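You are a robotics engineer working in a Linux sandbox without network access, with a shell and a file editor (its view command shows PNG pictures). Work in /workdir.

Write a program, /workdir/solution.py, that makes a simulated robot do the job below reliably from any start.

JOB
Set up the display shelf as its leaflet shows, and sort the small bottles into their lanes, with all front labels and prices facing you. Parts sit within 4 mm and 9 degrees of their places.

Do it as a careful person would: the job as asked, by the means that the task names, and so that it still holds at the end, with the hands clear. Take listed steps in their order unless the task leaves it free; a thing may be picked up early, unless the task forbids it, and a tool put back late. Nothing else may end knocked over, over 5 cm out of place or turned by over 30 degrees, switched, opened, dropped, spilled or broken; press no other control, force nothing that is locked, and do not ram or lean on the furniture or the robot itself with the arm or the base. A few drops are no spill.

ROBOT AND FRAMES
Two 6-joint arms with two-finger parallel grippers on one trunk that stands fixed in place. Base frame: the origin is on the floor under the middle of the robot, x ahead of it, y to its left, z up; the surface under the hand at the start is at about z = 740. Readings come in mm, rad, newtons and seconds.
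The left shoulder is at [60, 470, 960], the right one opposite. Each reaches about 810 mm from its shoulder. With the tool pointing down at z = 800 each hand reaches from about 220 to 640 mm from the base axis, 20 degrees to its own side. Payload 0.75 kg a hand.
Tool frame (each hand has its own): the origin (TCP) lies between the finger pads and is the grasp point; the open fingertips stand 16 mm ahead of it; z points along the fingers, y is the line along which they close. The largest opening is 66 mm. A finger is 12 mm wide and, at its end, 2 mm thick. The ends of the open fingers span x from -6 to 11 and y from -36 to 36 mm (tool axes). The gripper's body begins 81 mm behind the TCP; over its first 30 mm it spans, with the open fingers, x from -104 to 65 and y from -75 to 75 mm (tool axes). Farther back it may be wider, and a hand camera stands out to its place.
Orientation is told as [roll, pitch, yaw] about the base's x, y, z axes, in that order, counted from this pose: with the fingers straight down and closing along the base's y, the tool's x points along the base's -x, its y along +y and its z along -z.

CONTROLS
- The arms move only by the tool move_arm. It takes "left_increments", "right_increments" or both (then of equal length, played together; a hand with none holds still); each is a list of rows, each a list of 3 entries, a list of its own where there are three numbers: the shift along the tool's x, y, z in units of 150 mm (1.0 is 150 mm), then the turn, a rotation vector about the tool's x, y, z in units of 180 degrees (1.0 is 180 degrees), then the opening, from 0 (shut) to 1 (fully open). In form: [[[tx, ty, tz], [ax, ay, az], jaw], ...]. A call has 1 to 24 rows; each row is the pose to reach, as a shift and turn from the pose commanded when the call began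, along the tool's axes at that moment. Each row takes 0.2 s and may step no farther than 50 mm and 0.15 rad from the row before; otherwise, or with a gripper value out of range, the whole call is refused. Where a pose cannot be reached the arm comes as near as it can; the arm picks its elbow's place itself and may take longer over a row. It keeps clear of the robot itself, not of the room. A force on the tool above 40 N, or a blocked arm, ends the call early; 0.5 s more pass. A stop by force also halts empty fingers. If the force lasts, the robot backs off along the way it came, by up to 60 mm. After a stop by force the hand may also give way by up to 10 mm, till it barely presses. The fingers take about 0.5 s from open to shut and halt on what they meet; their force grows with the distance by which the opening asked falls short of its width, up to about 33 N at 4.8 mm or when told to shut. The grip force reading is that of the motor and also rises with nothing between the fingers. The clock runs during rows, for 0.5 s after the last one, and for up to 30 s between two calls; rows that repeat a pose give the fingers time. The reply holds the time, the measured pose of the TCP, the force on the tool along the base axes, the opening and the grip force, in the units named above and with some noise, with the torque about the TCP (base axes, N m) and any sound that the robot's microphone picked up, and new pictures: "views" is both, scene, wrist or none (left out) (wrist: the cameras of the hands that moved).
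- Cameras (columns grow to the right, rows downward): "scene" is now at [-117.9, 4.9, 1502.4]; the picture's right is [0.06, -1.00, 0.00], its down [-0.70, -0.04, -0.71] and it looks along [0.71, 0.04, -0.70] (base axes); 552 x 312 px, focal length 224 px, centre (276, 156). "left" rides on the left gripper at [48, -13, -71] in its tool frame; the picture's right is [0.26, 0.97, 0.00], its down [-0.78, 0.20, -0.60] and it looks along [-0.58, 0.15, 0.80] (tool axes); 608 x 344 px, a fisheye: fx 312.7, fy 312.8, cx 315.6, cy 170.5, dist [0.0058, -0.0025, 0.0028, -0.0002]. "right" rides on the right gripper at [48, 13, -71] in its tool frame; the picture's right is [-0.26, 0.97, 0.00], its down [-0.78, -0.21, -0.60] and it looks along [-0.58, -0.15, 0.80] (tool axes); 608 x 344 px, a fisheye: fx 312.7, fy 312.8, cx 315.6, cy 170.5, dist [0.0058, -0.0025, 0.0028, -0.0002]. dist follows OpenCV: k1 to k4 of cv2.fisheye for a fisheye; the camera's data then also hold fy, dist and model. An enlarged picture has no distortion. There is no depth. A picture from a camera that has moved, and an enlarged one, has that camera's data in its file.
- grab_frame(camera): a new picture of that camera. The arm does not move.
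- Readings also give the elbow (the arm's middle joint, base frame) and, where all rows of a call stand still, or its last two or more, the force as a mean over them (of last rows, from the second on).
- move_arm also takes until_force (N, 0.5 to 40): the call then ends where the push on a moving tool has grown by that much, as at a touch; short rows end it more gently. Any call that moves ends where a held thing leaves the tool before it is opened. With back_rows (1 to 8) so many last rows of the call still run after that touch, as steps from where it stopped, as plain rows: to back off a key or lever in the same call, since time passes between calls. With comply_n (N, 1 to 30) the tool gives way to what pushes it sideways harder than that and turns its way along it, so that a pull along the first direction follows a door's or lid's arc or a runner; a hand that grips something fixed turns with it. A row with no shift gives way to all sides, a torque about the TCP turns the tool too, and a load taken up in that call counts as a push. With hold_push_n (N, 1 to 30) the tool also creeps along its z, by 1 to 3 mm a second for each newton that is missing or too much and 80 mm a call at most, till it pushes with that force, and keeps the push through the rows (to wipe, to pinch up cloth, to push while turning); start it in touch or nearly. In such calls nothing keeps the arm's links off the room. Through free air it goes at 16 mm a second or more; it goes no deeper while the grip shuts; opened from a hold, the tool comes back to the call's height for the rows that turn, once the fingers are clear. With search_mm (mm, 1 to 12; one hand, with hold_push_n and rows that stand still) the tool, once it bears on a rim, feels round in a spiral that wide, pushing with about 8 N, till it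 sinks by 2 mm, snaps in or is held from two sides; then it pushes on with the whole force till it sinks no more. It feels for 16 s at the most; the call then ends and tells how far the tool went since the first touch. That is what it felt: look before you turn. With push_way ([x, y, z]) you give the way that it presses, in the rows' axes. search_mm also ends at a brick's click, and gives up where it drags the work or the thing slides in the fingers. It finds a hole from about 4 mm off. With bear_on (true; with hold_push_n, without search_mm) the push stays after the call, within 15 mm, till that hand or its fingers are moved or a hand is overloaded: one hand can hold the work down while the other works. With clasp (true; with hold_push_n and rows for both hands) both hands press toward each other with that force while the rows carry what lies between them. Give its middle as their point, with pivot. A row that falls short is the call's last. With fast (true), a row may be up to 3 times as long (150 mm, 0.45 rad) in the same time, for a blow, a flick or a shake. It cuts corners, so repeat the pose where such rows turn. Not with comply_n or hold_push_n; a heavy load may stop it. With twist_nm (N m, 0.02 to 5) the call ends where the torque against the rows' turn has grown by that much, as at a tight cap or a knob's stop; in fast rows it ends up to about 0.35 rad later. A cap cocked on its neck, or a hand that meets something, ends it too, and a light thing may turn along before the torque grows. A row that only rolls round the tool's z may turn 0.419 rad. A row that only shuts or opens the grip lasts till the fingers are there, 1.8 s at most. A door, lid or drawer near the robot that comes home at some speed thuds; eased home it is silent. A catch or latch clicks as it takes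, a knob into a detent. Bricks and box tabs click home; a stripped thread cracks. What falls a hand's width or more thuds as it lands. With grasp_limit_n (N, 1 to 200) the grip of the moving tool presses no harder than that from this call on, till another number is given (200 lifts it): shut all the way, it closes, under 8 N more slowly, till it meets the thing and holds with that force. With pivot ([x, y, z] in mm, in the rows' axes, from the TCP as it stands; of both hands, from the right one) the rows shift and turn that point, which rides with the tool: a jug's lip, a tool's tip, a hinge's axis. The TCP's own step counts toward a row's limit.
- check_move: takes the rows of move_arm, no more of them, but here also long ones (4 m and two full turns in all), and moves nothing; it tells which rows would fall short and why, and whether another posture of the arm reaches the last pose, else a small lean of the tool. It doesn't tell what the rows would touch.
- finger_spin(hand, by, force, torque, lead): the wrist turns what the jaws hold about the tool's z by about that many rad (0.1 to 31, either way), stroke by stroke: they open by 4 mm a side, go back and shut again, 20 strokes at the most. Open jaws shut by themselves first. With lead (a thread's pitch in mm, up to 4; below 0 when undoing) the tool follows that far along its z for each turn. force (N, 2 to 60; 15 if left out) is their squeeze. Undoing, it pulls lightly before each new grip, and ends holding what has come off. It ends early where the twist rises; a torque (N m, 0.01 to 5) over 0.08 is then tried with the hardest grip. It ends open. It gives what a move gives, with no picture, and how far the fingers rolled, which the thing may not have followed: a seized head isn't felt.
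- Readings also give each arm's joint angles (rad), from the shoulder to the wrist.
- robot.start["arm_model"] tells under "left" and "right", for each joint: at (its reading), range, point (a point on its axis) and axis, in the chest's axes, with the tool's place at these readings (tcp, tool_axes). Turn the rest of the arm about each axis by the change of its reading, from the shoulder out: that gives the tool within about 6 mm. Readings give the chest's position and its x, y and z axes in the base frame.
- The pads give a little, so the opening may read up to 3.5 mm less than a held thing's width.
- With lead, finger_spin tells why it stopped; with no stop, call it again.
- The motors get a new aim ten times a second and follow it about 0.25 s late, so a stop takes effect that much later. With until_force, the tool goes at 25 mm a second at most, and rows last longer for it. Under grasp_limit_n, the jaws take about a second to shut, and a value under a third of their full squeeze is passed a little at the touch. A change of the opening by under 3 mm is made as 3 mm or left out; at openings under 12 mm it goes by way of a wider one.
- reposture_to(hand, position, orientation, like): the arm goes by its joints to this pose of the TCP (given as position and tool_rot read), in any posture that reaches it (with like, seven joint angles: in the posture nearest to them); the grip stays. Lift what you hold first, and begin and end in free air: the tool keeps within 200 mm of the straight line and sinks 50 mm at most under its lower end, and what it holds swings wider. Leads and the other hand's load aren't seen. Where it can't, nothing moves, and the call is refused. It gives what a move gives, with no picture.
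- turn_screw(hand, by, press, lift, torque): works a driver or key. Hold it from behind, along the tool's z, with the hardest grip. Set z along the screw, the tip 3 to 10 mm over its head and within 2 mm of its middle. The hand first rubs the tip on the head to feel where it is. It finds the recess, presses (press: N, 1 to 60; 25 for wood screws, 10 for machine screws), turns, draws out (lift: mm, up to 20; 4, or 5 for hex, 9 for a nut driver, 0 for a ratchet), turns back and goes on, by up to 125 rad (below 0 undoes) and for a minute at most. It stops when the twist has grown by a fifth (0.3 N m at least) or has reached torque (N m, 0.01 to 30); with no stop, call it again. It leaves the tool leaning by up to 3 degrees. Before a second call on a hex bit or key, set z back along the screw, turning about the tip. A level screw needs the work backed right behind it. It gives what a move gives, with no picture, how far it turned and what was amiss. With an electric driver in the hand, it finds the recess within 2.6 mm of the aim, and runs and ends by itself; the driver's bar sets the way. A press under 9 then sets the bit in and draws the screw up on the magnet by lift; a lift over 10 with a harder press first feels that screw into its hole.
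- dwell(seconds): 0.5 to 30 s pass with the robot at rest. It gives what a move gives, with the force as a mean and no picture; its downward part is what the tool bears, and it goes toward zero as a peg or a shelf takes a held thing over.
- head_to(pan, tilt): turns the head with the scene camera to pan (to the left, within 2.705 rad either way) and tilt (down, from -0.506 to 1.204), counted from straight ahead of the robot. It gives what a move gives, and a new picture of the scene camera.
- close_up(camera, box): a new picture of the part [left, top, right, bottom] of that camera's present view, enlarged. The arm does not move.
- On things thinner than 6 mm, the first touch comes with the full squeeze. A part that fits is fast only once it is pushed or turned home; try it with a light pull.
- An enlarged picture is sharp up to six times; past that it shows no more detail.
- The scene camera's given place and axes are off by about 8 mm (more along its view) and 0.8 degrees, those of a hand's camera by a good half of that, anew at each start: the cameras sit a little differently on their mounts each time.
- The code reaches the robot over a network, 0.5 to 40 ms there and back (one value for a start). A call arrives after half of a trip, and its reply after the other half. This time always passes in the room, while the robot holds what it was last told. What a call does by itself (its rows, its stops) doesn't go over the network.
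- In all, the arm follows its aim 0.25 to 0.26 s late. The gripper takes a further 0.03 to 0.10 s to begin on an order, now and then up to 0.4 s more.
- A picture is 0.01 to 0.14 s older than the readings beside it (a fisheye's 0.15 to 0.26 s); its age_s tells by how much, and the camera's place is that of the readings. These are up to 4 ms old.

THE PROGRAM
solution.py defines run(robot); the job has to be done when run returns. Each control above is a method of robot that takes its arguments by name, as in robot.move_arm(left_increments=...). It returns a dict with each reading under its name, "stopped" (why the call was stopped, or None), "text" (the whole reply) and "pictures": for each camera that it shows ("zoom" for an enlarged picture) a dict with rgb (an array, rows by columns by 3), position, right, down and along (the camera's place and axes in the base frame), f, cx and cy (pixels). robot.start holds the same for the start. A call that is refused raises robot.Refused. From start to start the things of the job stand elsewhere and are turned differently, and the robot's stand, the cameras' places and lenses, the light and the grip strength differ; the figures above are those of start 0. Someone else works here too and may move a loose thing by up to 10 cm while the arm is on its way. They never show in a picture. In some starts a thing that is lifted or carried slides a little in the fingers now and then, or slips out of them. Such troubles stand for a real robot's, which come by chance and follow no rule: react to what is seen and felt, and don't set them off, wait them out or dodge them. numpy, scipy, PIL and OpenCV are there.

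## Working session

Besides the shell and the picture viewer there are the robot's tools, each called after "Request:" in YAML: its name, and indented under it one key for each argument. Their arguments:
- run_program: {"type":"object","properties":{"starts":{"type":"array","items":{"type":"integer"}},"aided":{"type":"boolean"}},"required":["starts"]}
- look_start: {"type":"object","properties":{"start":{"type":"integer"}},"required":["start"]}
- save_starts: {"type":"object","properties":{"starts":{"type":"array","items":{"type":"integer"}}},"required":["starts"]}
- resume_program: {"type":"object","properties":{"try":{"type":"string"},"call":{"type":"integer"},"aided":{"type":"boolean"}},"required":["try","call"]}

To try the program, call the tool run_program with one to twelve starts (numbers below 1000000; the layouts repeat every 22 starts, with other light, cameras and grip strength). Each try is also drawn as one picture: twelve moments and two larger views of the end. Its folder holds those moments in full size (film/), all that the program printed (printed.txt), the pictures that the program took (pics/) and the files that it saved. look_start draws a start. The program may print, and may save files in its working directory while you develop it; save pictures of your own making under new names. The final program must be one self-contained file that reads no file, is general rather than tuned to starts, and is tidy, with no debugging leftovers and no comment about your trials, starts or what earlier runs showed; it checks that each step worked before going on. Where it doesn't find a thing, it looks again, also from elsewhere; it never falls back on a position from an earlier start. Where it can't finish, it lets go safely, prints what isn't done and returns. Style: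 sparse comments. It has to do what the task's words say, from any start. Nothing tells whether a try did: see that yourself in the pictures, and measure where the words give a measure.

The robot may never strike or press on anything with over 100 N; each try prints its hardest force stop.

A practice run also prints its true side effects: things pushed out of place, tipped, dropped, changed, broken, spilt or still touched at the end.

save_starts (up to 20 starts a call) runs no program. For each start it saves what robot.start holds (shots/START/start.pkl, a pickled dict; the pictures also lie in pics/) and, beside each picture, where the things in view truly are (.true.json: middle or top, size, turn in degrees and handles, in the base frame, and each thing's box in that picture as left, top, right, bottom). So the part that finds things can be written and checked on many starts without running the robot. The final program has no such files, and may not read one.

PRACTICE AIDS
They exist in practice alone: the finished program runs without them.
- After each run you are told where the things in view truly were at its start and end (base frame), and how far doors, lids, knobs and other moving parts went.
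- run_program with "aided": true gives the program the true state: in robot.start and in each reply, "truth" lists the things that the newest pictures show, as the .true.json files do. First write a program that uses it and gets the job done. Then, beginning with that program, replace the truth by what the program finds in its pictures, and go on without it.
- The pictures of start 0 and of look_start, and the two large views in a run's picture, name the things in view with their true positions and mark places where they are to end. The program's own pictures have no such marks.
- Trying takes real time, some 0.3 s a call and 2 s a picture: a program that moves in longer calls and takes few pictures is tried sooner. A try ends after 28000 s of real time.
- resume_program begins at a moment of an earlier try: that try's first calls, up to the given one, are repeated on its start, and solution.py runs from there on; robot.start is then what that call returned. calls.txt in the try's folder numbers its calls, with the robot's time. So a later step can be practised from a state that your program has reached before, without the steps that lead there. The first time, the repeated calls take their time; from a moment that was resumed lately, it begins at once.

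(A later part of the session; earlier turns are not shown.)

View /workdir/m.png

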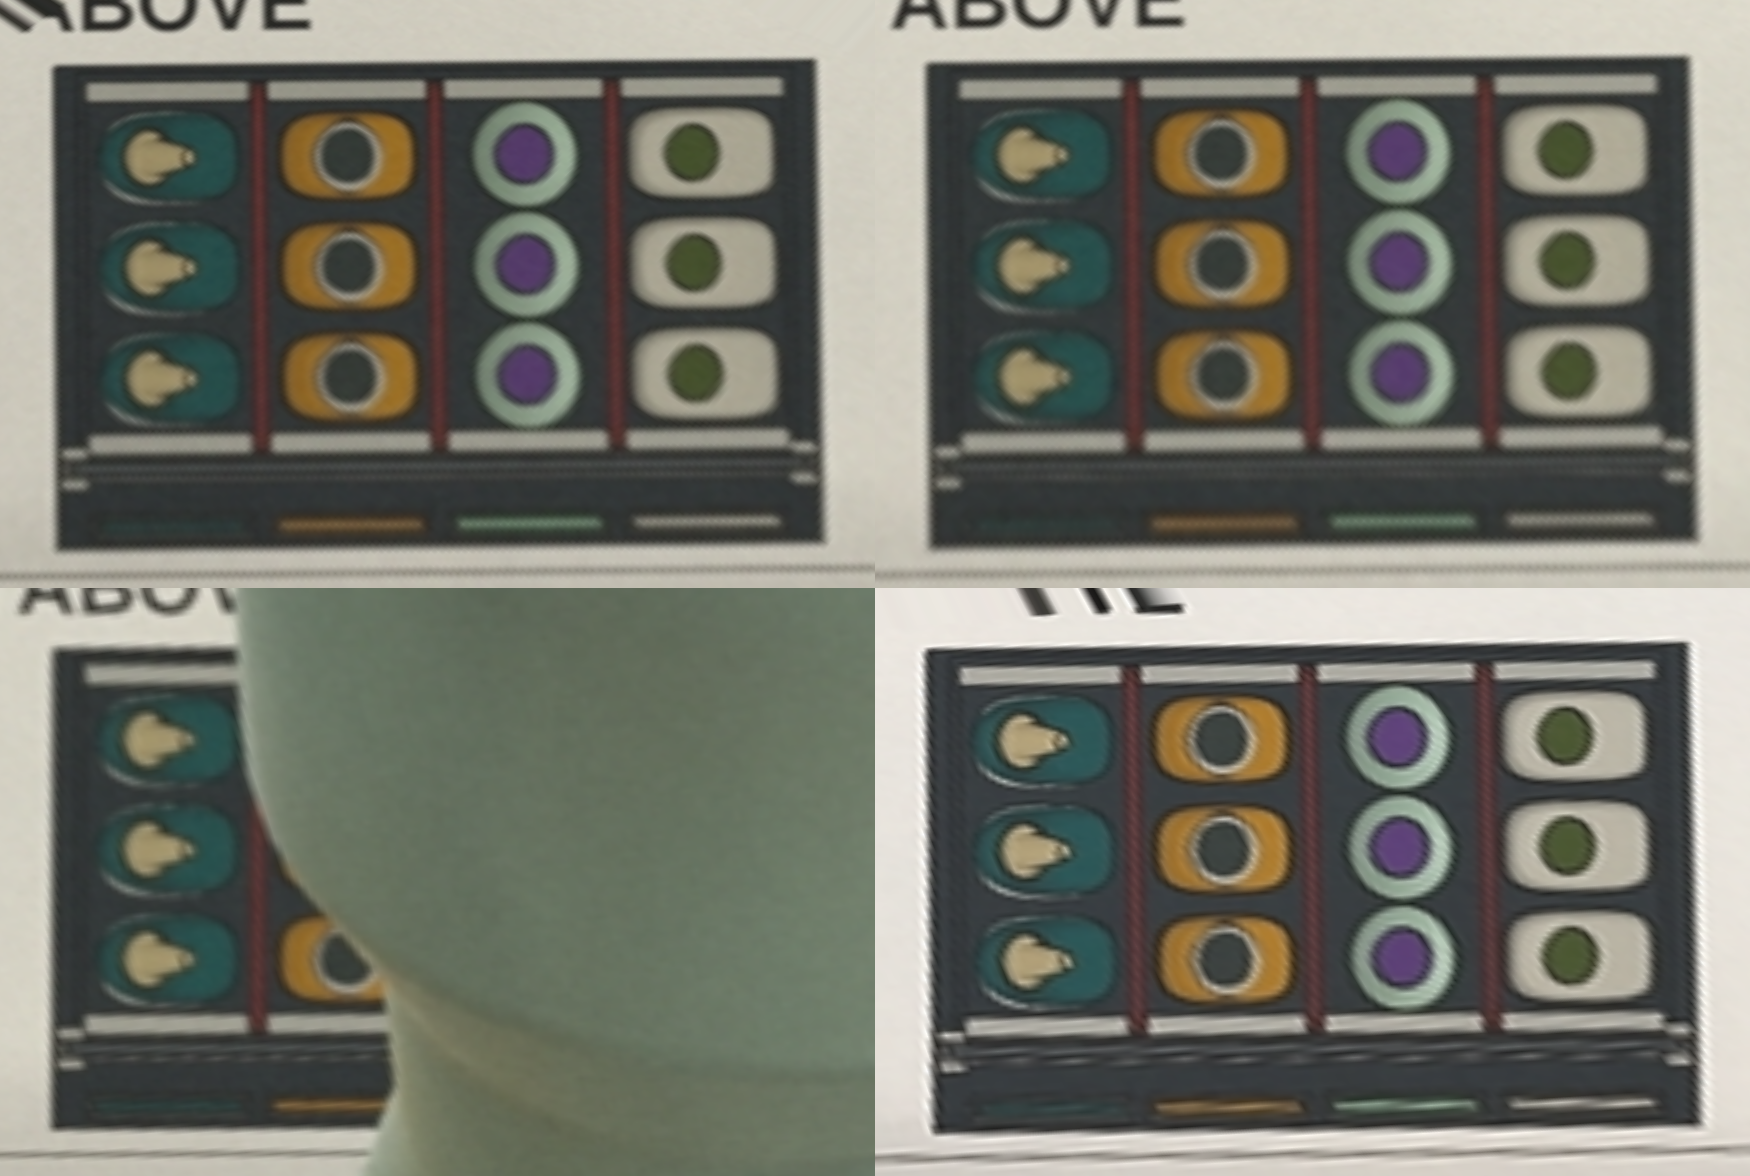

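```bash
cd /workdir && ls . runs src dev && wc -l src/*.py && cat src/g_job.py
```

```text
.:
all.txt
build.sh
crop.py
dev
ev.sh
f.png
last.sh
m.png
mont.py
pics
runs
seg.sh
shots
solution.py
src
start0

dev:
arm.pkl
b0.pkl
b1.pkl
b_models_param.py
ba.py
ba_shelf.py
base0.py
bench.py
bias.py
bp.py
c_wide_colour.py
cal_finger.py
cal_shelf.py
calib.py
debug.py
ed.py
exp1.py
exp2.py
exp3.py
fake.py
held.pkl
held.py
held2.pkl
lab.pkl
lib.py
loc1.pkl
loc3.pkl
loc8.pkl
o.txt
o0.txt
o1.txt
o2.txt
plansim.py
post.pkl
ps.sh
rule.py
setd.py
snap.py
snap2.py
t1.py
t10.py
t11.py
t12.py
t13.py
t14.py
t15.py
t16.py
t17.py
t18.py
t19.py
t2.py
t20.py
t3.py
t4.py
t5.py
t6.py
t7.py
t8.py
t9.py
tex_bathroom.npy
tex_bleach.npy
tex_floor.npy
tex_toilet.npy
truth.py
v1.py
views.pkl

runs:
003_start3
004_start3
005_start3
006_start1
006_start3
006_start8
007_start3
008_start3
009_start3
010_start25
010_start3
011_start12
011_start47
012_start66
012_start68
012_start71
012_start74
012_start76
012_start79
012_start83
012_start87
013_start1
013_start3
014_start0
014_start1
014_start3
014_start5
015_start100
015_start105
015_start107
015_start88
015_start90
015_start96
016_start100
016_start105
016_start107
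016_start88
016_start90
016_start96

src:
a_geom.py
b_models.py
b_products.py
c_vision.py
c_wide.py
d_kin.py
e_plan.py
f_site.py
g_job.py
  271 src/a_geom.py
  145 src/b_models.py
   33 src/b_products.py
  260 src/c_vision.py
   48 src/c_wide.py
  207 src/d_kin.py
  194 src/e_plan.py
  265 src/f_site.py
  389 src/g_job.py
 1812 total


# ---------------------------------------------------------------- handling

SLIDE, CREEP = spread(1, 0.1, 7, 0.1, 3, 0.2), spread(0.3, 0.1, 0.7, 0.12, 0.5, 0.15)


def grip_axes(part):
    """A frame between the pads, in a held part's axes: y is across the pads and z is the way that it would slide."""
    down = -part.parent.T[2, :3]
    return inv(part.local) @ pose(FINGER_X, 0, 7) @ about("y", np.arctan2(down[0], down[2]))


def wander(kind):
    """How a part may be off when it is left standing: a plate within its slot's plane, a bottle on its floor."""
    return spread(0.3, 2, 2, 1.5, 0.7, 0.2) if kind.cap is None else spread(2, 2, 0.3, 0.5, 0.5, 3)


def foot_of(part):
    half = part.shape.high[1] if part.kind.cap is None else 0
    return np.array([(0, half, 0), (0, -half, 0)])


def foot_error(part, seat):
    """How far the ends of a part's foot are from their places, in the seat's axes."""
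    return apply(inv(seat.T) @ part.T, foot_of(part)) - foot_of(part)


def holding_at(part, seat, offset):
    """The hand's pose that has a held part at an offset from its seat. A plate's free end keeps off the slot's end."""
    hold = inv(part.local)
    return seat.at(offset) @ pose(y=np.clip(hold[1, 3] / 130, -0.8, 0.8)) @ hold


def sits(part, seat, distance, degrees):
    middle = pose(z=part.shape.high[2] / 2)
    off, angle = apart(part.T @ middle, seat.T @ middle)
    return off < distance and angle < degrees * DEG


def pinched(kind, local):
    """A part's pose in the hand, once the fingers have centred it and squared it to their pads."""
    if kind.cap is None:
        pivot, turn = np.array([FINGER_X, 0, 7]), np.cross(local[:3, 0], (0, np.sign(local[1, 0]), 0))
        pivot -= local[:3, 0] * apply(inv(local), pivot)[0]
    else:
        pivot, turn = apply(local, kind.cap), np.cross(local[:3, 2], local[:3, 2] * (1, 0, 1))
    return pose(*pivot * (1, 0, 1), turn=turn) @ pose(*-pivot) @ local


def hover(part, hand):
    """The hand's pose lifted till its fingertips are clear above a part."""
    tips = apply(hand, finger_shape(0).edges[:, 0])[:, 2].min()
    return pose(z=np.clip(apply(part.T, part.shape.skin)[:, 2].max() + 14 - tips, 25, 70)) @ hand


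class Handler:
    """Moves the hands, and picks up and puts down parts."""

    def __init__(self, site):
        self.site, self.arms, self.resting = site, site.arms, set()

    def clear_view(self):
        for arm in self.arms:
            here = arm.hand.T[:2, 3]
            arm.go(pose(*here - 80 * unit(here - arm.shoulder[:2, 3]), 1080) @ DOWN, free=False)
            arm.go(arm.rest, free=False)
            arm.anchor()
            self.resting.add(arm)

    def travel(self, arm, goal, margins=(18, 10, 4)):
        """Moves an empty hand to a pose, with the other arm out of the way."""
        if goal is not arm.rest:
            self.rest(*(other for other in self.arms if other is not arm))
            self.resting.discard(arm)
        relief = Relief(self.site.things())
        for margin in margins:
            path = find_path(arm, arm.hand.T, goal, arm.hand.shape.skin, relief, margin)
            if path:
                for waypoint in legs(arm, path + [goal]):
                    arm.go(waypoint, 1.0 if margin > 15 else 0.5)
                return
        raise Trouble(f"the {arm.side} hand has no free way")

    def rest(self, *arms):
        for arm in arms:
            if arm not in self.resting:
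                self.travel(arm, arm.rest)
                arm.anchor()
                self.resting.add(arm)

    def calibrate(self, arm):
        """Looks at the fingers and the shelf from several postures, which shows the arm's and its camera's errors."""
        site, side = self.site, np.sign(arm.shoulder[1, 3])
        views = [(-70, 110, 190, 0, -5), (-10, 170, 160, -70, 0), (-60, 40, 150, 25, 0), (-70, 120, 110, -40, 25),
                 (-40, 130, 130, -20, -15), (-90, 150, 170, -30, 10), (-50, 90, 210, 10, 0)]
        seen = 0
        for x, y, z, spin, tilt in views:
            goal = site.fixtures["shelf"].T @ pose(x, side * y, z) @ about("z", side * spin * DEG)
            goal = goal @ about("y", -tilt * DEG) @ DOWN
            for _ in range(8):
                if arm.solve(goal[None])[1][0] < 0.12:
                    away = unit(goal[:3, 3] - arm.shoulder[:3, 3])
                    goal[:3, :3] = pose(turn=np.cross(away, (0, 0, 0.12)))[:3, :3] @ goal[:3, :3]
                    goal[:2, 3] -= 12 * away[:2]
            margin = 25 if seen else 45
            goals = raised(goal, range(0, 100, 10))
            free = Relief(site.things()).admits(arm, goals, arm.hand.shape.skin, margin)
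            if not free.any():
                continue
            self.travel(arm, goals[free.argmax()], (margin, margin - 8))
            shot = site.hand_shot(arm)
            fingers = fit(shot, [arm.hand], lambda: [(arm.hand.shape, arm.hand.T)], 0.5) or 0
            seen += (site.fit(shot, site.landmarks(), 0.6) or 0) >= 0.6 and fingers >= 0.5
            if seen == 4:
                return
        if seen < 2:
            raise Trouble(f"the {arm.side} hand's camera does not find the shelf")

    def settle(self, arm, goal, points, tolerance, tries=5):
        """Corrects the hand till these points of it are where the goal has them; height counts less."""
        for _ in range(tries):
            off = norm((apply(goal, points) - apply(arm.hand.T, points)) * (1, 1, 0.45), axis=-1).max()
            if off < tolerance and apart(goal, arm.hand.T)[1] < 1.5 * DEG:
                break
            arm.go(goal, 0.35)

    def misses(self, arm, part, *leeway):
        """Looks at a part with the head's and the hand's camera; tells whether it is missing where it should show."""
        site = self.site
        return site.spot([site.scene_shot(part), site.hand_look(arm)], part, *leeway) is False

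    def pick(self, arm, part, grasp):
        site, kind, planned = self.site, part.kind, part.T
        arm.opening = approach_opening(kind, grasp)
        self.travel(arm, hover(part, part.T @ grasp))
        part.loosen(spread(0.5, 0.5, 0.1, 0.1, 0.1, 0.3))
        if self.misses(arm, part, spread(3, 3, 0.1, 0.1, 0.1, 4)):
            site.parts.remove(part)
            raise Trouble(f"the {part.name} is not where it was")
        if apart(part.T, planned)[0] > 8 or apart(part.T, planned)[1] > 10 * DEG:
            return
        self.settle(arm, hover(part, part.T @ grasp), (0, 0, 10), 3.0)
        self.settle(arm, part.T @ grasp, (0, 0, 10), 1.5)
        arm.grip(0)
        if not max(kind.thickness - 5, 0.8) < arm.width < kind.thickness + 5:
            arm.grip(approach_opening(kind, grasp))
            raise Trouble(f"the fingers missed the {part.name}")
        arm.held, part.origin = part, part.T
        part.reset(pinched(kind, inv(arm.hand.T) @ part.T), np.zeros(6), arm.hand)
        part.loosen(spread(1, 0.6, 1, 0.7, 1.5, 0.4 if kind.cap is None else 1.5), inv(part.local))
        arm.go(pose(z=30) @ arm.hand.T, 0.25, free=False)
        self.look_at_held(arm)

    def look_at_held(self, arm):
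        part = arm.held
        part.loosen(CREEP * (1 if part.kind.cap is None else 2), grip_axes(part))
        if arm.width < 0.8 or self.misses(arm, part, SLIDE, grip_axes(part), 0.3):
            raise Trouble(f"the {part.name} is not seen in the fingers")

    def carry(self, arm, seat):
        """Brings a held part over a seat; tells whether it stayed as it was in the fingers."""
        part, held = arm.held, arm.held.local
        for margin in (18, 12, 8):
            path = carry_path(arm, part.kind, arm.hand.T, inv(held), seat, Relief(self.site.things(part)), margin)
            for waypoint in legs(arm, path or []):
                arm.go(waypoint, 0.7 if margin > 10 else 0.4)
                self.look_at_held(arm)
                if apart(held, part.local)[0] > 6 or apart(held, part.local)[1] > 8 * DEG:
                    return False
            if path:
                return True
        raise Trouble(f"there is no free way for the {part.name}")

    def put(self, arm, seat):
        part = arm.held
        for attempt in range(4):
            for offset in seat.approach[-2 if attempt else 1:]:
                self.settle(arm, holding_at(part, seat, offset), apply(part.local, foot_of(part)), 2.0)
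                self.look_at_held(arm)
                tolerance = 1.0 if offset is seat.approach[-1] else 2.0
                self.settle(arm, holding_at(part, seat, offset), apply(part.local, foot_of(part)), tolerance, 7)
            if self.lower(arm, seat):
                return self.release(arm, seat)
            arm.go(pose(z=seat.approach[-2][2] - foot_error(part, seat)[:, 2].min()) @ arm.hand.T, 0.25, free=False)
            part.loosen(spread(2, 0.1, 4, 0.3, 2.5, 0.2), grip_axes(part))
            self.look_at_held(arm)
        raise Trouble(f"the {part.name} does not go into its place")

    def lower(self, arm, seat):
        """Lowers a held part in stages, as long as it follows; tells whether it got home."""
        part, entry = arm.held, seat.approach[-1][2] - 11
        for height in [entry] * (entry > 0) + [-3, -7, -11]:
            arm.go(holding_at(part, seat, (0, 0, height)), 0.15, free=False)
            if height > 10:
                self.look_at_held(arm)
            if not 2 < foot_error(part, seat)[:, 2].max() < max(height, 0) + 5.5:
                break
        self.look_at_held(arm)
        return (np.abs(foot_error(part, seat)) < (2.2, 2.2, 3.5)).all()

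    def release(self, arm, seat):
        part, arm.held = arm.held, None
        base = np.eye(4) if seat.holder is None else seat.holder.T
        part.reset(inv(base) @ part.T, spread(1.5, 1.5, 1.5, 2, 2, 2), seat.holder)
        part.pin(seat.holder, seat.local, seat.play)
        arm.go(arm.hand.T, free=False)
        arm.grip(approach_opening(part.kind))
        arm.go(hover(part, arm.hand.T), 0.35)
        if self.misses(arm, part, wander(part.kind)):
            self.site.parts.remove(part)
            raise Trouble(f"the {part.name} did not stay where it was put")


def legs(arm, path):
    return [waypoint for last, waypoint in zip([arm.hand.T] + path, path) if not np.allclose(last, waypoint, atol=1e-3)]


# ---------------------------------------------------------------- the job

@dataclass(eq=False)
class Step:
    kind: Kind
    seat: Seat
    place: str
    part: Part = None

    def both_ways(self, seats):
        return [seat.turned(angle) for seat in seats for angle in (0, np.pi)[:1 + self.kind.reversible]]

    def met_by(self, part, distance=3.0, degrees=6.0):
        return any(sits(part, seat, distance, degrees) for seat in self.both_ways([self.seat]))


class Job:
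    def __init__(self, robot):
        self.site = Site(robot)
        self.arms, self.handler, self.steps = self.site.arms, Handler(self.site), []

    def run(self):
        self.handler.clear_view()
        complete = self.site.search(self.site.overview())
        if "shelf" not in self.site.fixtures or self.site.order is None:
            complete = self.look_around()
        if "shelf" not in self.site.fixtures or self.site.order is None:
            raise Trouble("the shelf or its leaflet is not to be found")
        for arm in self.arms:
            self.handler.calibrate(arm)
        if not complete:
            self.look_around()
        self.steps = self.leaflet_steps()
        for _ in range(3):
            for step in self.steps:
                self.do(step)
            self.review()
            if all(step.part for step in self.steps):
                return

    def leaflet_steps(self):
        """Within each of the leaflet's steps the place farthest from the stock comes first."""
        site, shelf = self.site, self.site.fixtures["shelf"]
        drop_in = [(-5, 0, 46), (-4, 0, 16), (-0.5, 0, 15)]
        dividers = [Step(DIVIDER, Seat(shelf, pose(DIVIDER_X, y - LANE / 2, DECK) @ about("z", np.pi / 2), drop_in, SLOT_PLAY),
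                         f"right of lane {lane + 1}") for lane, y in enumerate(LANES[:-1])]
        guard = [Step(GUARD, Seat(shelf, pose(0, 0, DECK), [(-3, 0, 72), (-1, 0, 42), (0, 0, 29)], SLOT_PLAY), "in its slot")]
        tickets = [Step(TICKETS[k], Seat(shelf, pose(TICKET_X, y, DECK), SLOT_APPROACH, SLOT_PLAY), f"at lane {lane + 1}")
                   for lane, (k, y) in enumerate(zip(site.order, LANES))]
        for group, name in ((dividers, "divider stand"), (tickets, "ticket stand")):
            group.sort(key=lambda step: -apart(step.seat.T, site.fixtures.get(name, shelf).T)[0])
        lower = [(-25, -10, 75), (-5, 0, 66), (-5, 0, 19), (0, 0, 17), (0, 0, 4)]
        return dividers + guard + tickets + [
            Step(BOTTLES[k], Seat(shelf, pose(x, y, DECK), lower, BOTTLE_PLAY), f"in the {row} of lane {lane + 1}")
            for lane, (k, y) in enumerate(zip(site.order, LANES)) for x, row in zip(BOTTLE_XS, ("back", "middle", "front"))]

    def relays(self, step, part):
        """Free seats where a part can be set down for a new grip: slots for plates, bare table for bottles."""
        site = self.site
        if part.kind.cap is not None:
            places = np.array([pose(*place) for place in site.bare]).reshape(-1, 4, 4)
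            places = places[Relief(site.things(part)).clears(places, np.array([(0, 0, 61)]), 60)]
            chosen = {norm(places[:, :2, 3] - (290, y), axis=1).argmin() for y in (-160, 0, 160) if len(places)}
            places = [places[k] @ turn for k in chosen for turn in turns_on(0, range(0, 360, 30))]
            places += [part.origin] * isinstance(part.parent, Hand)
            return [Seat(None, place, [(0, 0, 30), (0, 0, 6)], BOTTLE_PLAY) for place in places]
        seats = [other.seat for other in self.steps if np.array_equal(other.kind.shape.high, part.shape.high)]
        seats += [Seat(site.fixtures[name], pose(x, y, STAND_FLOOR), SLOT_APPROACH, SLOT_PLAY)
                  for name, (_, _, kinds, slots) in STANDS.items() if part.kind in kinds and name in site.fixtures
                  for x, y in slots]
        return step.both_ways([seat for seat in seats if seat is not step.seat and all(
            apart(other.T, seat.T)[0] > 15 for other in site.parts if other is not part)])

    def plan(self, step, part):
        return plan_hop(self.arms, part, step.both_ways([step.seat]), self.relays(step, part),
                        Relief(self.site.things(part)), self.site.camera.T[:3, 3])

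    def loose(self):
        return [part for part in self.site.parts if all(part is not step.part for step in self.steps)]

    def do(self, step):
        """Works on a step till its part sits in its place."""
        troubles = 0
        for _ in range(30):
            arm = next((arm for arm in self.arms if arm.held), None)
            parts = [arm.held] if arm else [part for part in self.loose() if part.kind is step.kind]
            step.part = step.part or next((part for part in parts if not arm and step.met_by(part)), None)
            if step.part:
                return
            try:
                parts = [part for part in parts if step.met_by(part, 30, 360)] or parts
                hop = min(filter(None, (self.plan(step, part) for part in parts)), key=lambda hop: hop.cost, default=None)
                if not hop:
                    raise Trouble(f"no {step.kind.name} can be brought {step.place}")
                if not arm:
                    self.handler.pick(hop.arm, hop.part, hop.grasp)
                elif self.handler.carry(arm, hop.seat):
                    self.handler.put(arm, hop.seat)
            except Trouble as trouble:
                print(f"Trouble: {trouble}.")
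                troubles += 1
                self.recover()
                if troubles > 5:
                    break
        raise Trouble(f"the {step.kind.name} does not get {step.place}")

    def recover(self):
        for arm in self.arms:
            if arm.held:
                arm.grip(0)
                if arm.width > 0.8:
                    return
                self.site.parts.remove(arm.held)
                arm.held = None
        self.review()

    def review(self):
        """Checks every part with the arms out of the way, and searches for those that are gone."""
        site = self.site
        self.handler.rest(*self.arms)
        waiting = list(site.parts)
        while waiting:
            group = [part for part in waiting if apart(part.T, waiting[0].T)[0] < 220]
            shot = site.scene_shot(*group)
            for part in group:
                waiting.remove(part)
                if site.spot([shot], part, wander(part.kind)) is False:
                    site.parts.remove(part)
        for step in self.steps:
            if step.part not in site.parts or not step.met_by(step.part, 3.6, 8.0):
                step.part = None
        if any(map(site.lacks, STOCK)):
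            self.look_around()

    def look_around(self):
        """Searches with the head's camera, and then with the hands' cameras from above."""
        site = self.site
        self.handler.rest(*self.arms)
        if site.search(site.overview()):
            return True
        for arm, (x, y, spin) in itertools.product(self.arms, ((480, 420, 0), (440, 200, -40), (280, 300, 0))):
            side = np.sign(arm.shoulder[1, 3])
            self.handler.travel(arm, pose(x, side * y, 1040) @ about("z", side * spin * DEG) @ about("y", 0.1) @ DOWN)
            if site.search(site.hand_look(arm)):
                return True
        return False

    def leave(self):
        """Sets down what a hand still holds, as low as it can, and clears the hands."""
        for arm in self.arms:
            if arm.held:
                part = arm.held
                lower = raised(arm.hand.T, range(0, -300, -3))
                points = np.vstack([arm.hand.shape.skin, apply(part.local, part.shape.skin)])
                free = Relief(self.site.things(part)).admits(arm, lower, points, 0)
                arm.go(lower[max(free.argmin() - 1, 0)], 0.3, free=False)
                part.reset(part.T, UPRIGHT)
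                arm.held = None
                arm.grip(approach_opening(part.kind))
        self.handler.rest(*self.arms)


def run(robot):
    job = Job(robot)
    for stage in (job.run, job.leave):
        try:
            stage()
        except Trouble as trouble:
            print(f"Stopped: {trouble}.")
    undone = [f"the {step.kind.name} {step.place}" for step in job.steps if not step.part]
    print("The display is set up." if job.steps and not undone else "Not done: " + (", ".join(undone) or "the whole job"))
```

```bash
cd /workdir && cat src/a_geom.py src/d_kin.py
```

```text
"""Sets up the display shelf: dividers, front guard, price tickets, then the bottles lane by lane.

Solid models of all things are fitted to the edges in enlarged pictures. The fits feed one joint
estimate of the things, the cameras and the arms' errors, on which every move is planned and checked.
Units are mm and rad; poses are 4 x 4 matrices.
"""
import functools
import itertools
import time
from dataclasses import dataclass

import cv2
import numpy as np
from scipy.ndimage import distance_transform_edt
from scipy.optimize import linear_sum_assignment
from scipy.spatial.transform import Rotation

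DEG = np.pi / 180
TABLE_Z = 740.0
inv = np.linalg.inv
norm = np.linalg.norm


class Trouble(Exception):
    """A step did not work."""


# ---------------------------------------------------------------- poses

def pose(x=0.0, y=0.0, z=0.0, turn=(0.0, 0.0, 0.0)):
    T = np.eye(4)
    T[:3, :3] = cv2.Rodrigues(np.array(turn, float))[0]
    T[:3, 3] = x, y, z
    return T


def about(axis, angle):
    return pose(turn=np.eye(3)["xyz".index(axis)] * angle)


def twist(d):
    return pose(*d[:3], turn=d[3:])


def turn_of(T):
    return Rotation.from_matrix(T[..., :3, :3]).as_rotvec()


def yaw_of(T):
    return np.arctan2(T[..., 1, 0] - T[..., 0, 1], T[..., 0, 0] + T[..., 1, 1])


def lean_of(T):
    return np.arccos(np.clip(T[2, 2], -1, 1))


def apply(T, points):
    return np.asarray(points) @ T[:3, :3].T + T[:3, 3]


def unit(v):
    return v / np.maximum(norm(v, axis=-1, keepdims=True), 1e-9)


def adjoint(T):
    A = np.zeros((6, 6))
    A[:3, :3] = A[3:, 3:] = T[:3, :3]
    A[:3, 3:] = np.cross(T[:3, 3], T[:3, :3], axis=0)
    return A


def between(A, B, shares):
    poses = np.tile(A, (len(shares), 1, 1))
    poses[:, :3, :3] = A[:3, :3] @ Rotation.from_rotvec(np.outer(shares, turn_of(inv(A) @ B))).as_matrix()
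    poses[:, :3, 3] += np.outer(shares, B[:3, 3] - A[:3, 3])
    return poses


def apart(A, B):
    """The distance and the angle between poses."""
    cosine = ((A[..., :3, :3] * B[..., :3, :3]).sum((-1, -2)) - 1) / 2
    return norm(A[..., :3, 3] - B[..., :3, 3], axis=-1), np.arccos(np.clip(cosine, -1, 1))


# ---------------------------------------------------------------- joint estimate

class Belief:
    """An error-state Kalman filter over a tree of frames."""

    def __init__(self):
        self.cov = np.zeros((0, 0))
        self.frames = []

    def add(self, frame, sigma):
        first = len(self.cov)
        self.cov = np.pad(self.cov, (0, len(sigma)))
        self.cov[first:, first:] = np.diag(np.square(sigma))
        self.frames.append(frame)
        return slice(first, len(self.cov))

    def save(self):
        return self.cov.copy(), [(frame, frame.local, frame.parent) for frame in self.frames]

    def restore(self, saved):
        self.cov, self.frames = saved[0].copy(), [frame for frame, _, _ in saved[1]]
        for frame, local, parent in saved[1]:
            frame.local, frame.parent = local, parent

    def shift(self, step):
        for frame in self.frames:
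            frame.nudge(step[frame.span])

    def basis(self, rows):
        """The state's directions, of unit prior variance, that these rows can tell apart."""
        cross = self.cov @ rows.T
        values, vectors = np.linalg.eigh(rows @ cross)
        keep = values > 1e-6
        return cross @ vectors[:, keep] / np.sqrt(values[keep])

    def observe(self, rows, misses, sigma):
        cross = self.cov @ rows.T
        gain = cross @ inv(rows @ cross + np.diag(np.square(sigma)))
        self.cov -= gain @ cross.T
        self.cov = (self.cov + self.cov.T) / 2
        self.shift(gain @ misses)


def spread(x, y, z, roll, pitch, yaw):
    """Standard deviations of a pose, from mm and degrees."""
    return np.array([x, y, z, roll * DEG, pitch * DEG, yaw * DEG])


class Frame:
    """An uncertain pose, relative to a parent frame or to the room."""

    def __init__(self, belief, local, sigma, parent=None, shape=None, name=""):
        self.belief, self.local, self.parent, self.shape, self.name = belief, local, parent, shape, name
        self.span = belief.add(self, sigma)

    @property
    def T(self):
        return self.local if self.parent is None else self.parent.T @ self.local

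    def jacobian(self):
        J = np.zeros((6, len(self.belief.cov))) if self.parent is None else self.parent.jacobian()
        J[:, self.span] += adjoint(self.T)
        return J

    def nudge(self, step):
        self.local = self.local @ twist(step)

    def loosen(self, sigma, centre=np.eye(4)):
        A = adjoint(centre)
        self.belief.cov[self.span, self.span] += A @ np.diag(np.square(sigma)) @ A.T

    def reset(self, local, sigma, parent=None):
        self.local, self.parent = local, parent
        self.belief.cov[self.span] = self.belief.cov[:, self.span] = 0
        self.loosen(sigma)

    def spin(self, angle):
        A, cov = adjoint(about("z", -angle)), self.belief.cov
        self.local = self.local @ about("z", angle)
        cov[self.span] = A @ cov[self.span]
        cov[:, self.span] = cov[:, self.span] @ A.T

    def rows_against(self, other):
        """How this frame's pose, relative to another and in its own axes, follows from the state."""
        return adjoint(inv(self.T)) @ (self.jacobian() - (0 if other is None else other.jacobian()))

    def pin(self, other, local, sigma):
        """Takes in that this frame stands at a pose relative to another, as a slot or a floor makes it."""
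        miss = inv(self.T) @ (local if other is None else other.T @ local)
        self.belief.observe(self.rows_against(other), np.r_[miss[:3, 3], turn_of(miss)], sigma)


# ---------------------------------------------------------------- solids

class Shape:
    """Convex solids and their edges, lofted through stacks of polygons: (rings, colour) pairs.

    A loft without a colour is a rough one: it only hides what lies behind it. Labels have crisp edges and
    lettering has none; both are (from, to: degrees round from the front, low, high, colour). Slack is how
    far the real edges may be off, and shading how far the log brightness of its faces may.
    """

    def __init__(self, *lofts, labels=(), lettering=(), slack=0.15, shading=0.0):
        self.lofts, self.solids, self.patches = lofts, [], [*labels, *lettering]
        self.slack, self.shading = slack, shading
        edges, painted, boxes = [], [], []
        for rings, colour in lofts:
            rings = np.array(rings, float)
            ahead, mid = np.roll(rings, -1, 1), rings.mean(1)
            lid = unit(np.cross(rings - mid[:, None], ahead - mid[:, None]).sum(1))
            sense = np.sign(lid[0] @ (mid[-1] - mid[0]))
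            lid *= sense
            side = sense * unit(np.cross(ahead[1:] - rings[:-1], rings[1:] - ahead[:-1]))
            for k, normals in enumerate(side):
                corners = rings[k:k + 2].reshape(-1, 3)
                normals = np.vstack([normals, -lid[k], lid[k + 1]])
                self.solids.append((normals, (corners @ normals.T).max(0), colour))
                boxes.append(list(itertools.product(*zip(corners.min(0), corners.max(0)))))
            ends = np.ones_like(side[:1])
            faces = np.vstack([-lid[0] * ends, side, lid[-1] * ends])
            edges.append(np.vstack([np.stack([rings, ahead, faces[:-1], faces[1:]], 2),
                                    np.stack([rings[:-1], rings[1:], side, np.roll(side, 1, 1)], 2)]).reshape(-1, 4, 3))
            painted += [colour is not None] * len(edges[-1])
        edges = np.vstack(edges)
        self.boxes = np.array(boxes)
        self.low, self.high = self.boxes.min((0, 1)), self.boxes.max((0, 1))
        self.corners = np.array(list(itertools.product(*zip(self.low, self.high))))
        most = max(len(offsets) for _, offsets, _ in self.solids)
        self.planes = np.stack([np.resize(np.c_[normals, offsets], (most, 4)) for normals, offsets, _ in self.solids], 1)
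        self.edges = np.vstack([edges[painted]] + [self.border(*label[:4]) for label in labels])
        self.creases = ((self.edges[:, 2] * self.edges[:, 3]).sum(1) < 0.6) | (np.arange(len(self.edges)) >= sum(painted))

    def skin(self):
        """Points all over the surface."""
        points = []
        for rings, colour in self.lofts:
            rings, gap = np.array(rings, float), 14 if colour is None else 8
            rings = np.vstack([0 * rings[:1] + rings[0].mean(0), rings, 0 * rings[:1] + rings[-1].mean(0)])
            for lower, upper in zip(rings, rings[1:]):
                band = np.linspace(lower, upper, int(norm(upper - lower, axis=1).max() / gap) + 2).transpose(1, 0, 2)
                points += [np.linspace(a, b, int(norm(b - a, axis=1).max() / gap) + 1, endpoint=False).reshape(-1, 3)
                           for a, b in zip(band, np.roll(band, -1, 0))]
        return np.unique(np.vstack(points).round(), axis=0)

    def border(self, first, last, low, high):
        bearings = np.linspace(first, last, (last - first) // 15 + 2) * DEG
        out = np.c_[-np.cos(bearings), -np.sin(bearings), 0 * bearings]
        out, hubs = np.vstack([out, out[::-1]]), np.repeat([(0, 0, low), (0, 0, high)], len(out), 0)
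        probes = hubs + np.arange(0.1, 40, 0.2)[:, None, None] * out
        points = hubs + out * 0.2 * (self.distance(probes.reshape(-1, 3)) < 0).reshape(-1, len(out), 1).sum(0)
        return np.stack([points, np.roll(points, -1, 0), out, out], 1)

    def printed(self, points, ground):
        """The colours at points of the surface."""
        colours, bearing = np.tile(np.float32(ground), (len(points), 1)), np.arctan2(-points[:, 1], -points[:, 0]) / DEG
        for first, last, low, high, ink in self.patches:
            colours[((bearing - first) % 360 < last - first) & (points[:, 2] > low) & (points[:, 2] < high)] = ink
        return colours

    def distance(self, points):
        """How far the points are from the surface, at the least."""
        planes = self.planes.astype(np.float32)
        return (planes[..., :3] @ points.T.astype(np.float32) - planes[..., 3:]).max(0).min(0)


def rect(x0, x1, y0, y1, z):
    return [(x0, y0, z), (x1, y0, z), (x1, y1, z), (x0, y1, z)]


def block(x0, x1, y0, y1, z0, z1, colour=None, bevel=None):
    """A box; bevel gives the top's insets on its four sides and the height of the slope."""
    if bevel is None:
        return [rect(x0, x1, y0, y1, z0), rect(x0, x1, y0, y1, z1)], colour
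    a, b, c, d, height = bevel
    return [rect(x0, x1, y0, y1, z0), rect(x0, x1, y0, y1, z1 - height),
            rect(x0 + a, x1 - b, y0 + c, y1 - d, z1)], colour


def moved(lofts, x, y, z=0.0):
    return [(np.array(rings) + (x, y, z), colour) for rings, colour in lofts]


def paired(axis, *lofts):
    mirror = np.where(np.arange(3) == "xyz".index(axis), -1, 1)
    return list(lofts) + [(np.array(rings) * mirror, colour) for rings, colour in lofts]



# ---------------------------------------------------------------- arms

UPPER_ARM, FOREARM, TOOL, ELBOW_CRANK = 305.9, 300.0, 199.7, 0.1958
FULL_OPENING = 66.0


def swung(heading, pitch):
    """A stack of rotations: about y by the pitch, then about z by the heading."""
    a, b, c, d = np.cos(heading), np.sin(heading), np.cos(pitch), np.sin(pitch)
    return np.array([[a * c, -b, a * d], [b * c, a, b * d], [-d, 0 * d, c]]).transpose(2, 0, 1)


class Chain:
    """One arm, from its shoulder: base turn, shoulder, elbow and a spherical wrist."""

    def __init__(self, model):
        self.sense = model["axis"][0][2]
        self.low, self.high = np.delete(model["range"], 2, axis=0).T + [[0.01], [-0.01]]
        self.low[2], self.low[4] = ELBOW_CRANK + 0.28, 0.15

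    def forward(self, q):
        """The poses of the upper arm, the forearm and the tool, and each joint's screw."""
        upper = about("z", self.sense * q[0]) @ about("y", q[1] + ELBOW_CRANK)
        fore = upper @ pose(z=UPPER_ARM) @ about("y", q[2] - ELBOW_CRANK)
        wrist = fore @ pose(z=FOREARM) @ about("z", self.sense * q[3])
        tool = wrist @ about("y", q[4]) @ about("z", self.sense * q[5]) @ pose(z=TOOL)
        points = np.array([T[:3, 3] for T in (upper, upper, fore, wrist, wrist, wrist)])
        axes = np.array([(0, 0, self.sense), upper[:3, 1], upper[:3, 1],
                         self.sense * fore[:3, 2], wrist[:3, 1], self.sense * tool[:3, 2]])
        return upper, fore, tool, np.c_[np.cross(points, axes), axes]

    def inverse(self, tools):
        """Joint angles for a stack of poses, with the elbow up and the wrist bent down."""
        x, y, z = (tools[:, :3, 3] - TOOL * tools[:, :3, 2]).T
        out, heading = np.hypot(x, y), np.arctan2(y, x)
        bend = np.arccos(np.clip((out ** 2 + z ** 2 - UPPER_ARM ** 2 - FOREARM ** 2) / (2 * UPPER_ARM * FOREARM), -1, 1))
        upper = np.arctan2(out, z) - np.arctan2(FOREARM * np.sin(bend), UPPER_ARM + FOREARM * np.cos(bend))
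        M = swung(heading, upper + bend).transpose(0, 2, 1) @ tools[:, :3, :3]
        return np.c_[self.sense * heading, upper - ELBOW_CRANK, bend + ELBOW_CRANK,
                     self.sense * np.arctan2(M[:, 1, 2], M[:, 0, 2]), np.arccos(np.clip(M[:, 2, 2], -1, 1)),
                     self.sense * np.arctan2(M[:, 2, 1], -M[:, 2, 0])]


class JointErrors(Frame):
    """What each joint's true angle has over its reading: a zero error, and a give under the load."""

    def nudge(self, step):
        self.local = self.local + step.reshape(2, 6)


class Hand(Frame):
    """A gripper's true pose: the read joints, their errors, and a small rest that changes as it moves."""
    REST = spread(0.5, 0.5, 0.5, 0.14, 0.14, 0.14)

    def __init__(self, belief, chain, shoulder):
        self.chain, self.q, self.load, self.signs = chain, np.zeros(6), np.zeros(6), np.ones(6)
        self.base = Frame(belief, shoulder, spread(5, 5, 3, 0.3, 0.3, 0.1))
        self.errors = JointErrors(belief, np.zeros((2, 6)), DEG * np.array([0.7, 0.7, 0.7, 2.2, 2.2, 2.2] + 6 * [0.15]))
        super().__init__(belief, np.eye(4), self.REST)

    @property
    def offsets(self):
        return self.errors.local[0] * self.signs + self.errors.local[1] * self.load

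    @property
    def T(self):
        return self.base.T @ self.chain.forward(self.q + self.offsets)[2] @ self.local

    def jacobian(self):
        J = super().jacobian() + self.base.jacobian()
        screws = adjoint(self.base.T) @ self.chain.forward(self.q + self.offsets)[3].T
        J[:, self.errors.span] = np.c_[screws * self.signs, screws * self.load]
        return J

    def follow(self, q, load):
        kept = np.exp(-0.02 - 2 * np.abs(q - self.q).max())
        self.q, self.load, self.local = q, load, between(np.eye(4), self.local, [kept])[0]
        self.belief.cov[self.span] *= kept
        self.belief.cov[:, self.span] *= kept
        self.loosen(self.REST * np.sqrt(1 - kept ** 2))


def camera_pose(picture):
    axes = np.array([picture["right"], picture["down"], picture["along"]]).T
    return pose(*picture["position"], turn=Rotation.from_matrix(axes).as_rotvec())


class Arm:
    """Moves a hand's true pose along straight lines, making up for the soft joints' sag and friction."""
    # For each joint, the command less the reading: a bias, by the way it last turned, and for a N m of load.
    LAG = np.array([[0, -14, -5, 0, -1, 0], [3, 12, 8, 3, 4, 3], [-7, -7, -7, -30, -55, -55]]).T / 1000
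    LAG_SPREAD = np.array([6 * [5], 6 * [3], [4, 4, 4, 20, 35, 35]]).T / 1000

    def __init__(self, robot, side, belief):
        start, model = robot.start, robot.start["arm_model"][side]
        self.robot, self.side, self.chain = robot, side, Chain(model)
        self.shoulder = pose(*np.add(model["point"][1], np.round(start["chest position"])))
        self.hand = Hand(belief, self.chain, self.shoulder)
        self.held, self.width, self.opening = None, np.inf, FULL_OPENING
        self.read(start)
        self.command = self.reading
        self.camera = Frame(belief, inv(self.reading) @ camera_pose(start["pictures"][side]),
                            spread(3, 3, 6, 0.35, 0.35, 0.35), self.hand, name=side)
        self.rest = pose(250, np.sign(self.shoulder[1, 3]) * 540, 1080) @ DOWN
        self.lag, self.lag_cov = self.LAG.copy(), np.array([np.diag(sigma ** 2) for sigma in self.LAG_SPREAD])
        self.way = np.zeros(6)

    def read(self, reply):
        turn = Rotation.from_euler("xyz", reply[self.side + "_tool_rot"]).as_rotvec()
        self.reading = pose(*reply[self.side + "_position"], turn=turn) @ DOWN
        if abs(reply[self.side + "_grip_width"] - self.width) > 0.05:
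            self.width = reply[self.side + "_grip_width"]
            self.hand.shape = finger_shape(self.width)
        q = self.chain.inverse((inv(self.shoulder) @ self.reading)[None])[0]
        self.hand.follow(q, self.load(q))
        self.hand.signs[4] = np.copysign(1, reply[self.side + "_joint angles"][5])

    def load(self, q):
        """The held thing's torque on each joint, in N m."""
        if self.held is None:
            return np.zeros(6)
        _, _, tool, screws = self.chain.forward(q)
        weight = np.array([0, 0, -0.00981 * self.held.kind.mass])
        return screws @ np.r_[weight, np.cross(apply(tool @ self.held.local, (0, 0, 0.42 * self.held.shape.high[2])), weight)]

    def bodies(self):
        upper, fore, _, _ = self.chain.forward(self.hand.q)
        return [(PALM, self.hand.T), (LINK, self.shoulder @ upper), (LINK, self.shoulder @ fore)]

    def solve(self, poses):
        """The joint readings for these true poses, and the least room that they leave to a joint's limit."""
        q = self.chain.inverse(inv(self.hand.base.T) @ poses @ inv(self.hand.local)) - self.hand.offsets
        return q, (np.minimum(q - self.chain.low, self.chain.high - q) * (1, 1, 0.4, 1, 1, 1)).min(1)

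    def call(self, name, **arguments):
        try:
            reply = getattr(self.robot, name)(**arguments)
        except self.robot.Refused as refusal:
            raise Trouble(f"the {self.side} arm refused a move: {refusal}") from None
        self.read(reply)
        if reply["stopped"] or "out of reach" in reply["text"]:
            self.command = self.holding(self.hand.q)
            if name == "move_arm":
                self.anchor()
            raise Trouble(f"the {self.side} arm stopped: {reply['stopped'] or 'out of reach'}")

    def send(self, commands):
        rows, last = [], self.command
        for command in commands:
            distance, angle = apart(last, command)
            count = int(max(distance / 48, angle / 0.145)) + 1
            rows, last = rows + list(between(last, command, np.arange(1, count + 1) / count)), command
        for first in range(0, len(rows), 24):
            steps = inv(self.command) @ rows[first:first + 24]
            increments = [[(step[:3, 3] / 150).tolist(), (turn_of(step) / np.pi).tolist(), self.opening / FULL_OPENING]
                          for step in steps]
            self.call("move_arm", **{self.side + "_increments": increments})
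            self.command = rows[first:first + 24][-1]

    def go(self, goal, pace=1.0, free=True):
        """One eased straight move. A move in free air also teaches how far each joint trails its command."""
        start, before = self.hand.T, self.hand.q
        distance, angle = apart(start, goal)
        span = max(distance / 38 / pace, angle / 0.125 / pace, np.abs(self.solve(goal[None])[0] - before).max() / 0.14)
        if span > 19 and distance + 130 * angle > 30:
            self.go(between(start, goal, [0.5])[0], pace, free)
            return self.go(goal, pace, free)
        count = int(np.ceil(span + 3 if span > 3 else 2 * np.sqrt(3 * span))) + 1
        speeds = np.minimum(np.minimum(np.arange(count) + 0.7, np.arange(count)[::-1] + 0.1), 3)
        path, room = self.solve(between(start, goal, np.cumsum(speeds) / speeds.sum()))
        if room[-1] < -0.046:
            raise Trouble(f"the {self.side} arm cannot reach its aim")
        commands = []
        for q, step in zip(path, np.diff(path, axis=0, prepend=[before])):
            self.way = np.clip(self.way + step / 0.001, -1, 1)
            commands.append(self.holding(q))
        self.send(commands)
        if free:
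            self.learn(np.clip(path[-1], self.chain.low, self.chain.high) - self.hand.q, np.abs(path[-1] - before).max())

    def holding(self, q):
        """The command under which the joints come to rest at these readings."""
        aim = q + self.lag[:, 0] + self.lag[:, 1] * self.way + self.lag[:, 2] * self.load(q)
        return self.shoulder @ self.chain.forward(np.clip(aim, self.chain.low, self.chain.high))[2]

    def learn(self, miss, travel):
        self.lag_cov += np.diag([0.0012 ** 2 + 0.003 ** 2 * min(travel, 1), 0.0003 ** 2, 0.0003 ** 2])
        row = np.c_[np.ones(6), self.way, self.load(self.hand.q)]
        cross = np.einsum("jab,jb->ja", self.lag_cov, row)
        gain = cross / ((cross * row).sum(1, keepdims=True) + 0.003 ** 2)
        self.lag += gain * np.clip(miss, -0.02, 0.02)[:, None]
        self.lag = self.lag.clip(self.LAG - 3 * self.LAG_SPREAD, self.LAG + 3 * self.LAG_SPREAD)
        self.lag_cov -= gain[:, :, None] * cross[:, None]

    def grip(self, opening):
        self.opening = float(opening)
        self.send([self.command])

    def anchor(self):
        """Commands the present pose outright, so that the increments count from a known pose again."""
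        aim = self.holding(self.hand.q)
        self.call("reposture_to", hand=self.side, position=aim[:3, 3].tolist(),
                  orientation=Rotation.from_matrix((aim @ DOWN)[:3, :3]).as_euler("xyz").tolist(),
                  like=np.insert(self.hand.q, 2, 0).tolist())
        self.command = aim
```

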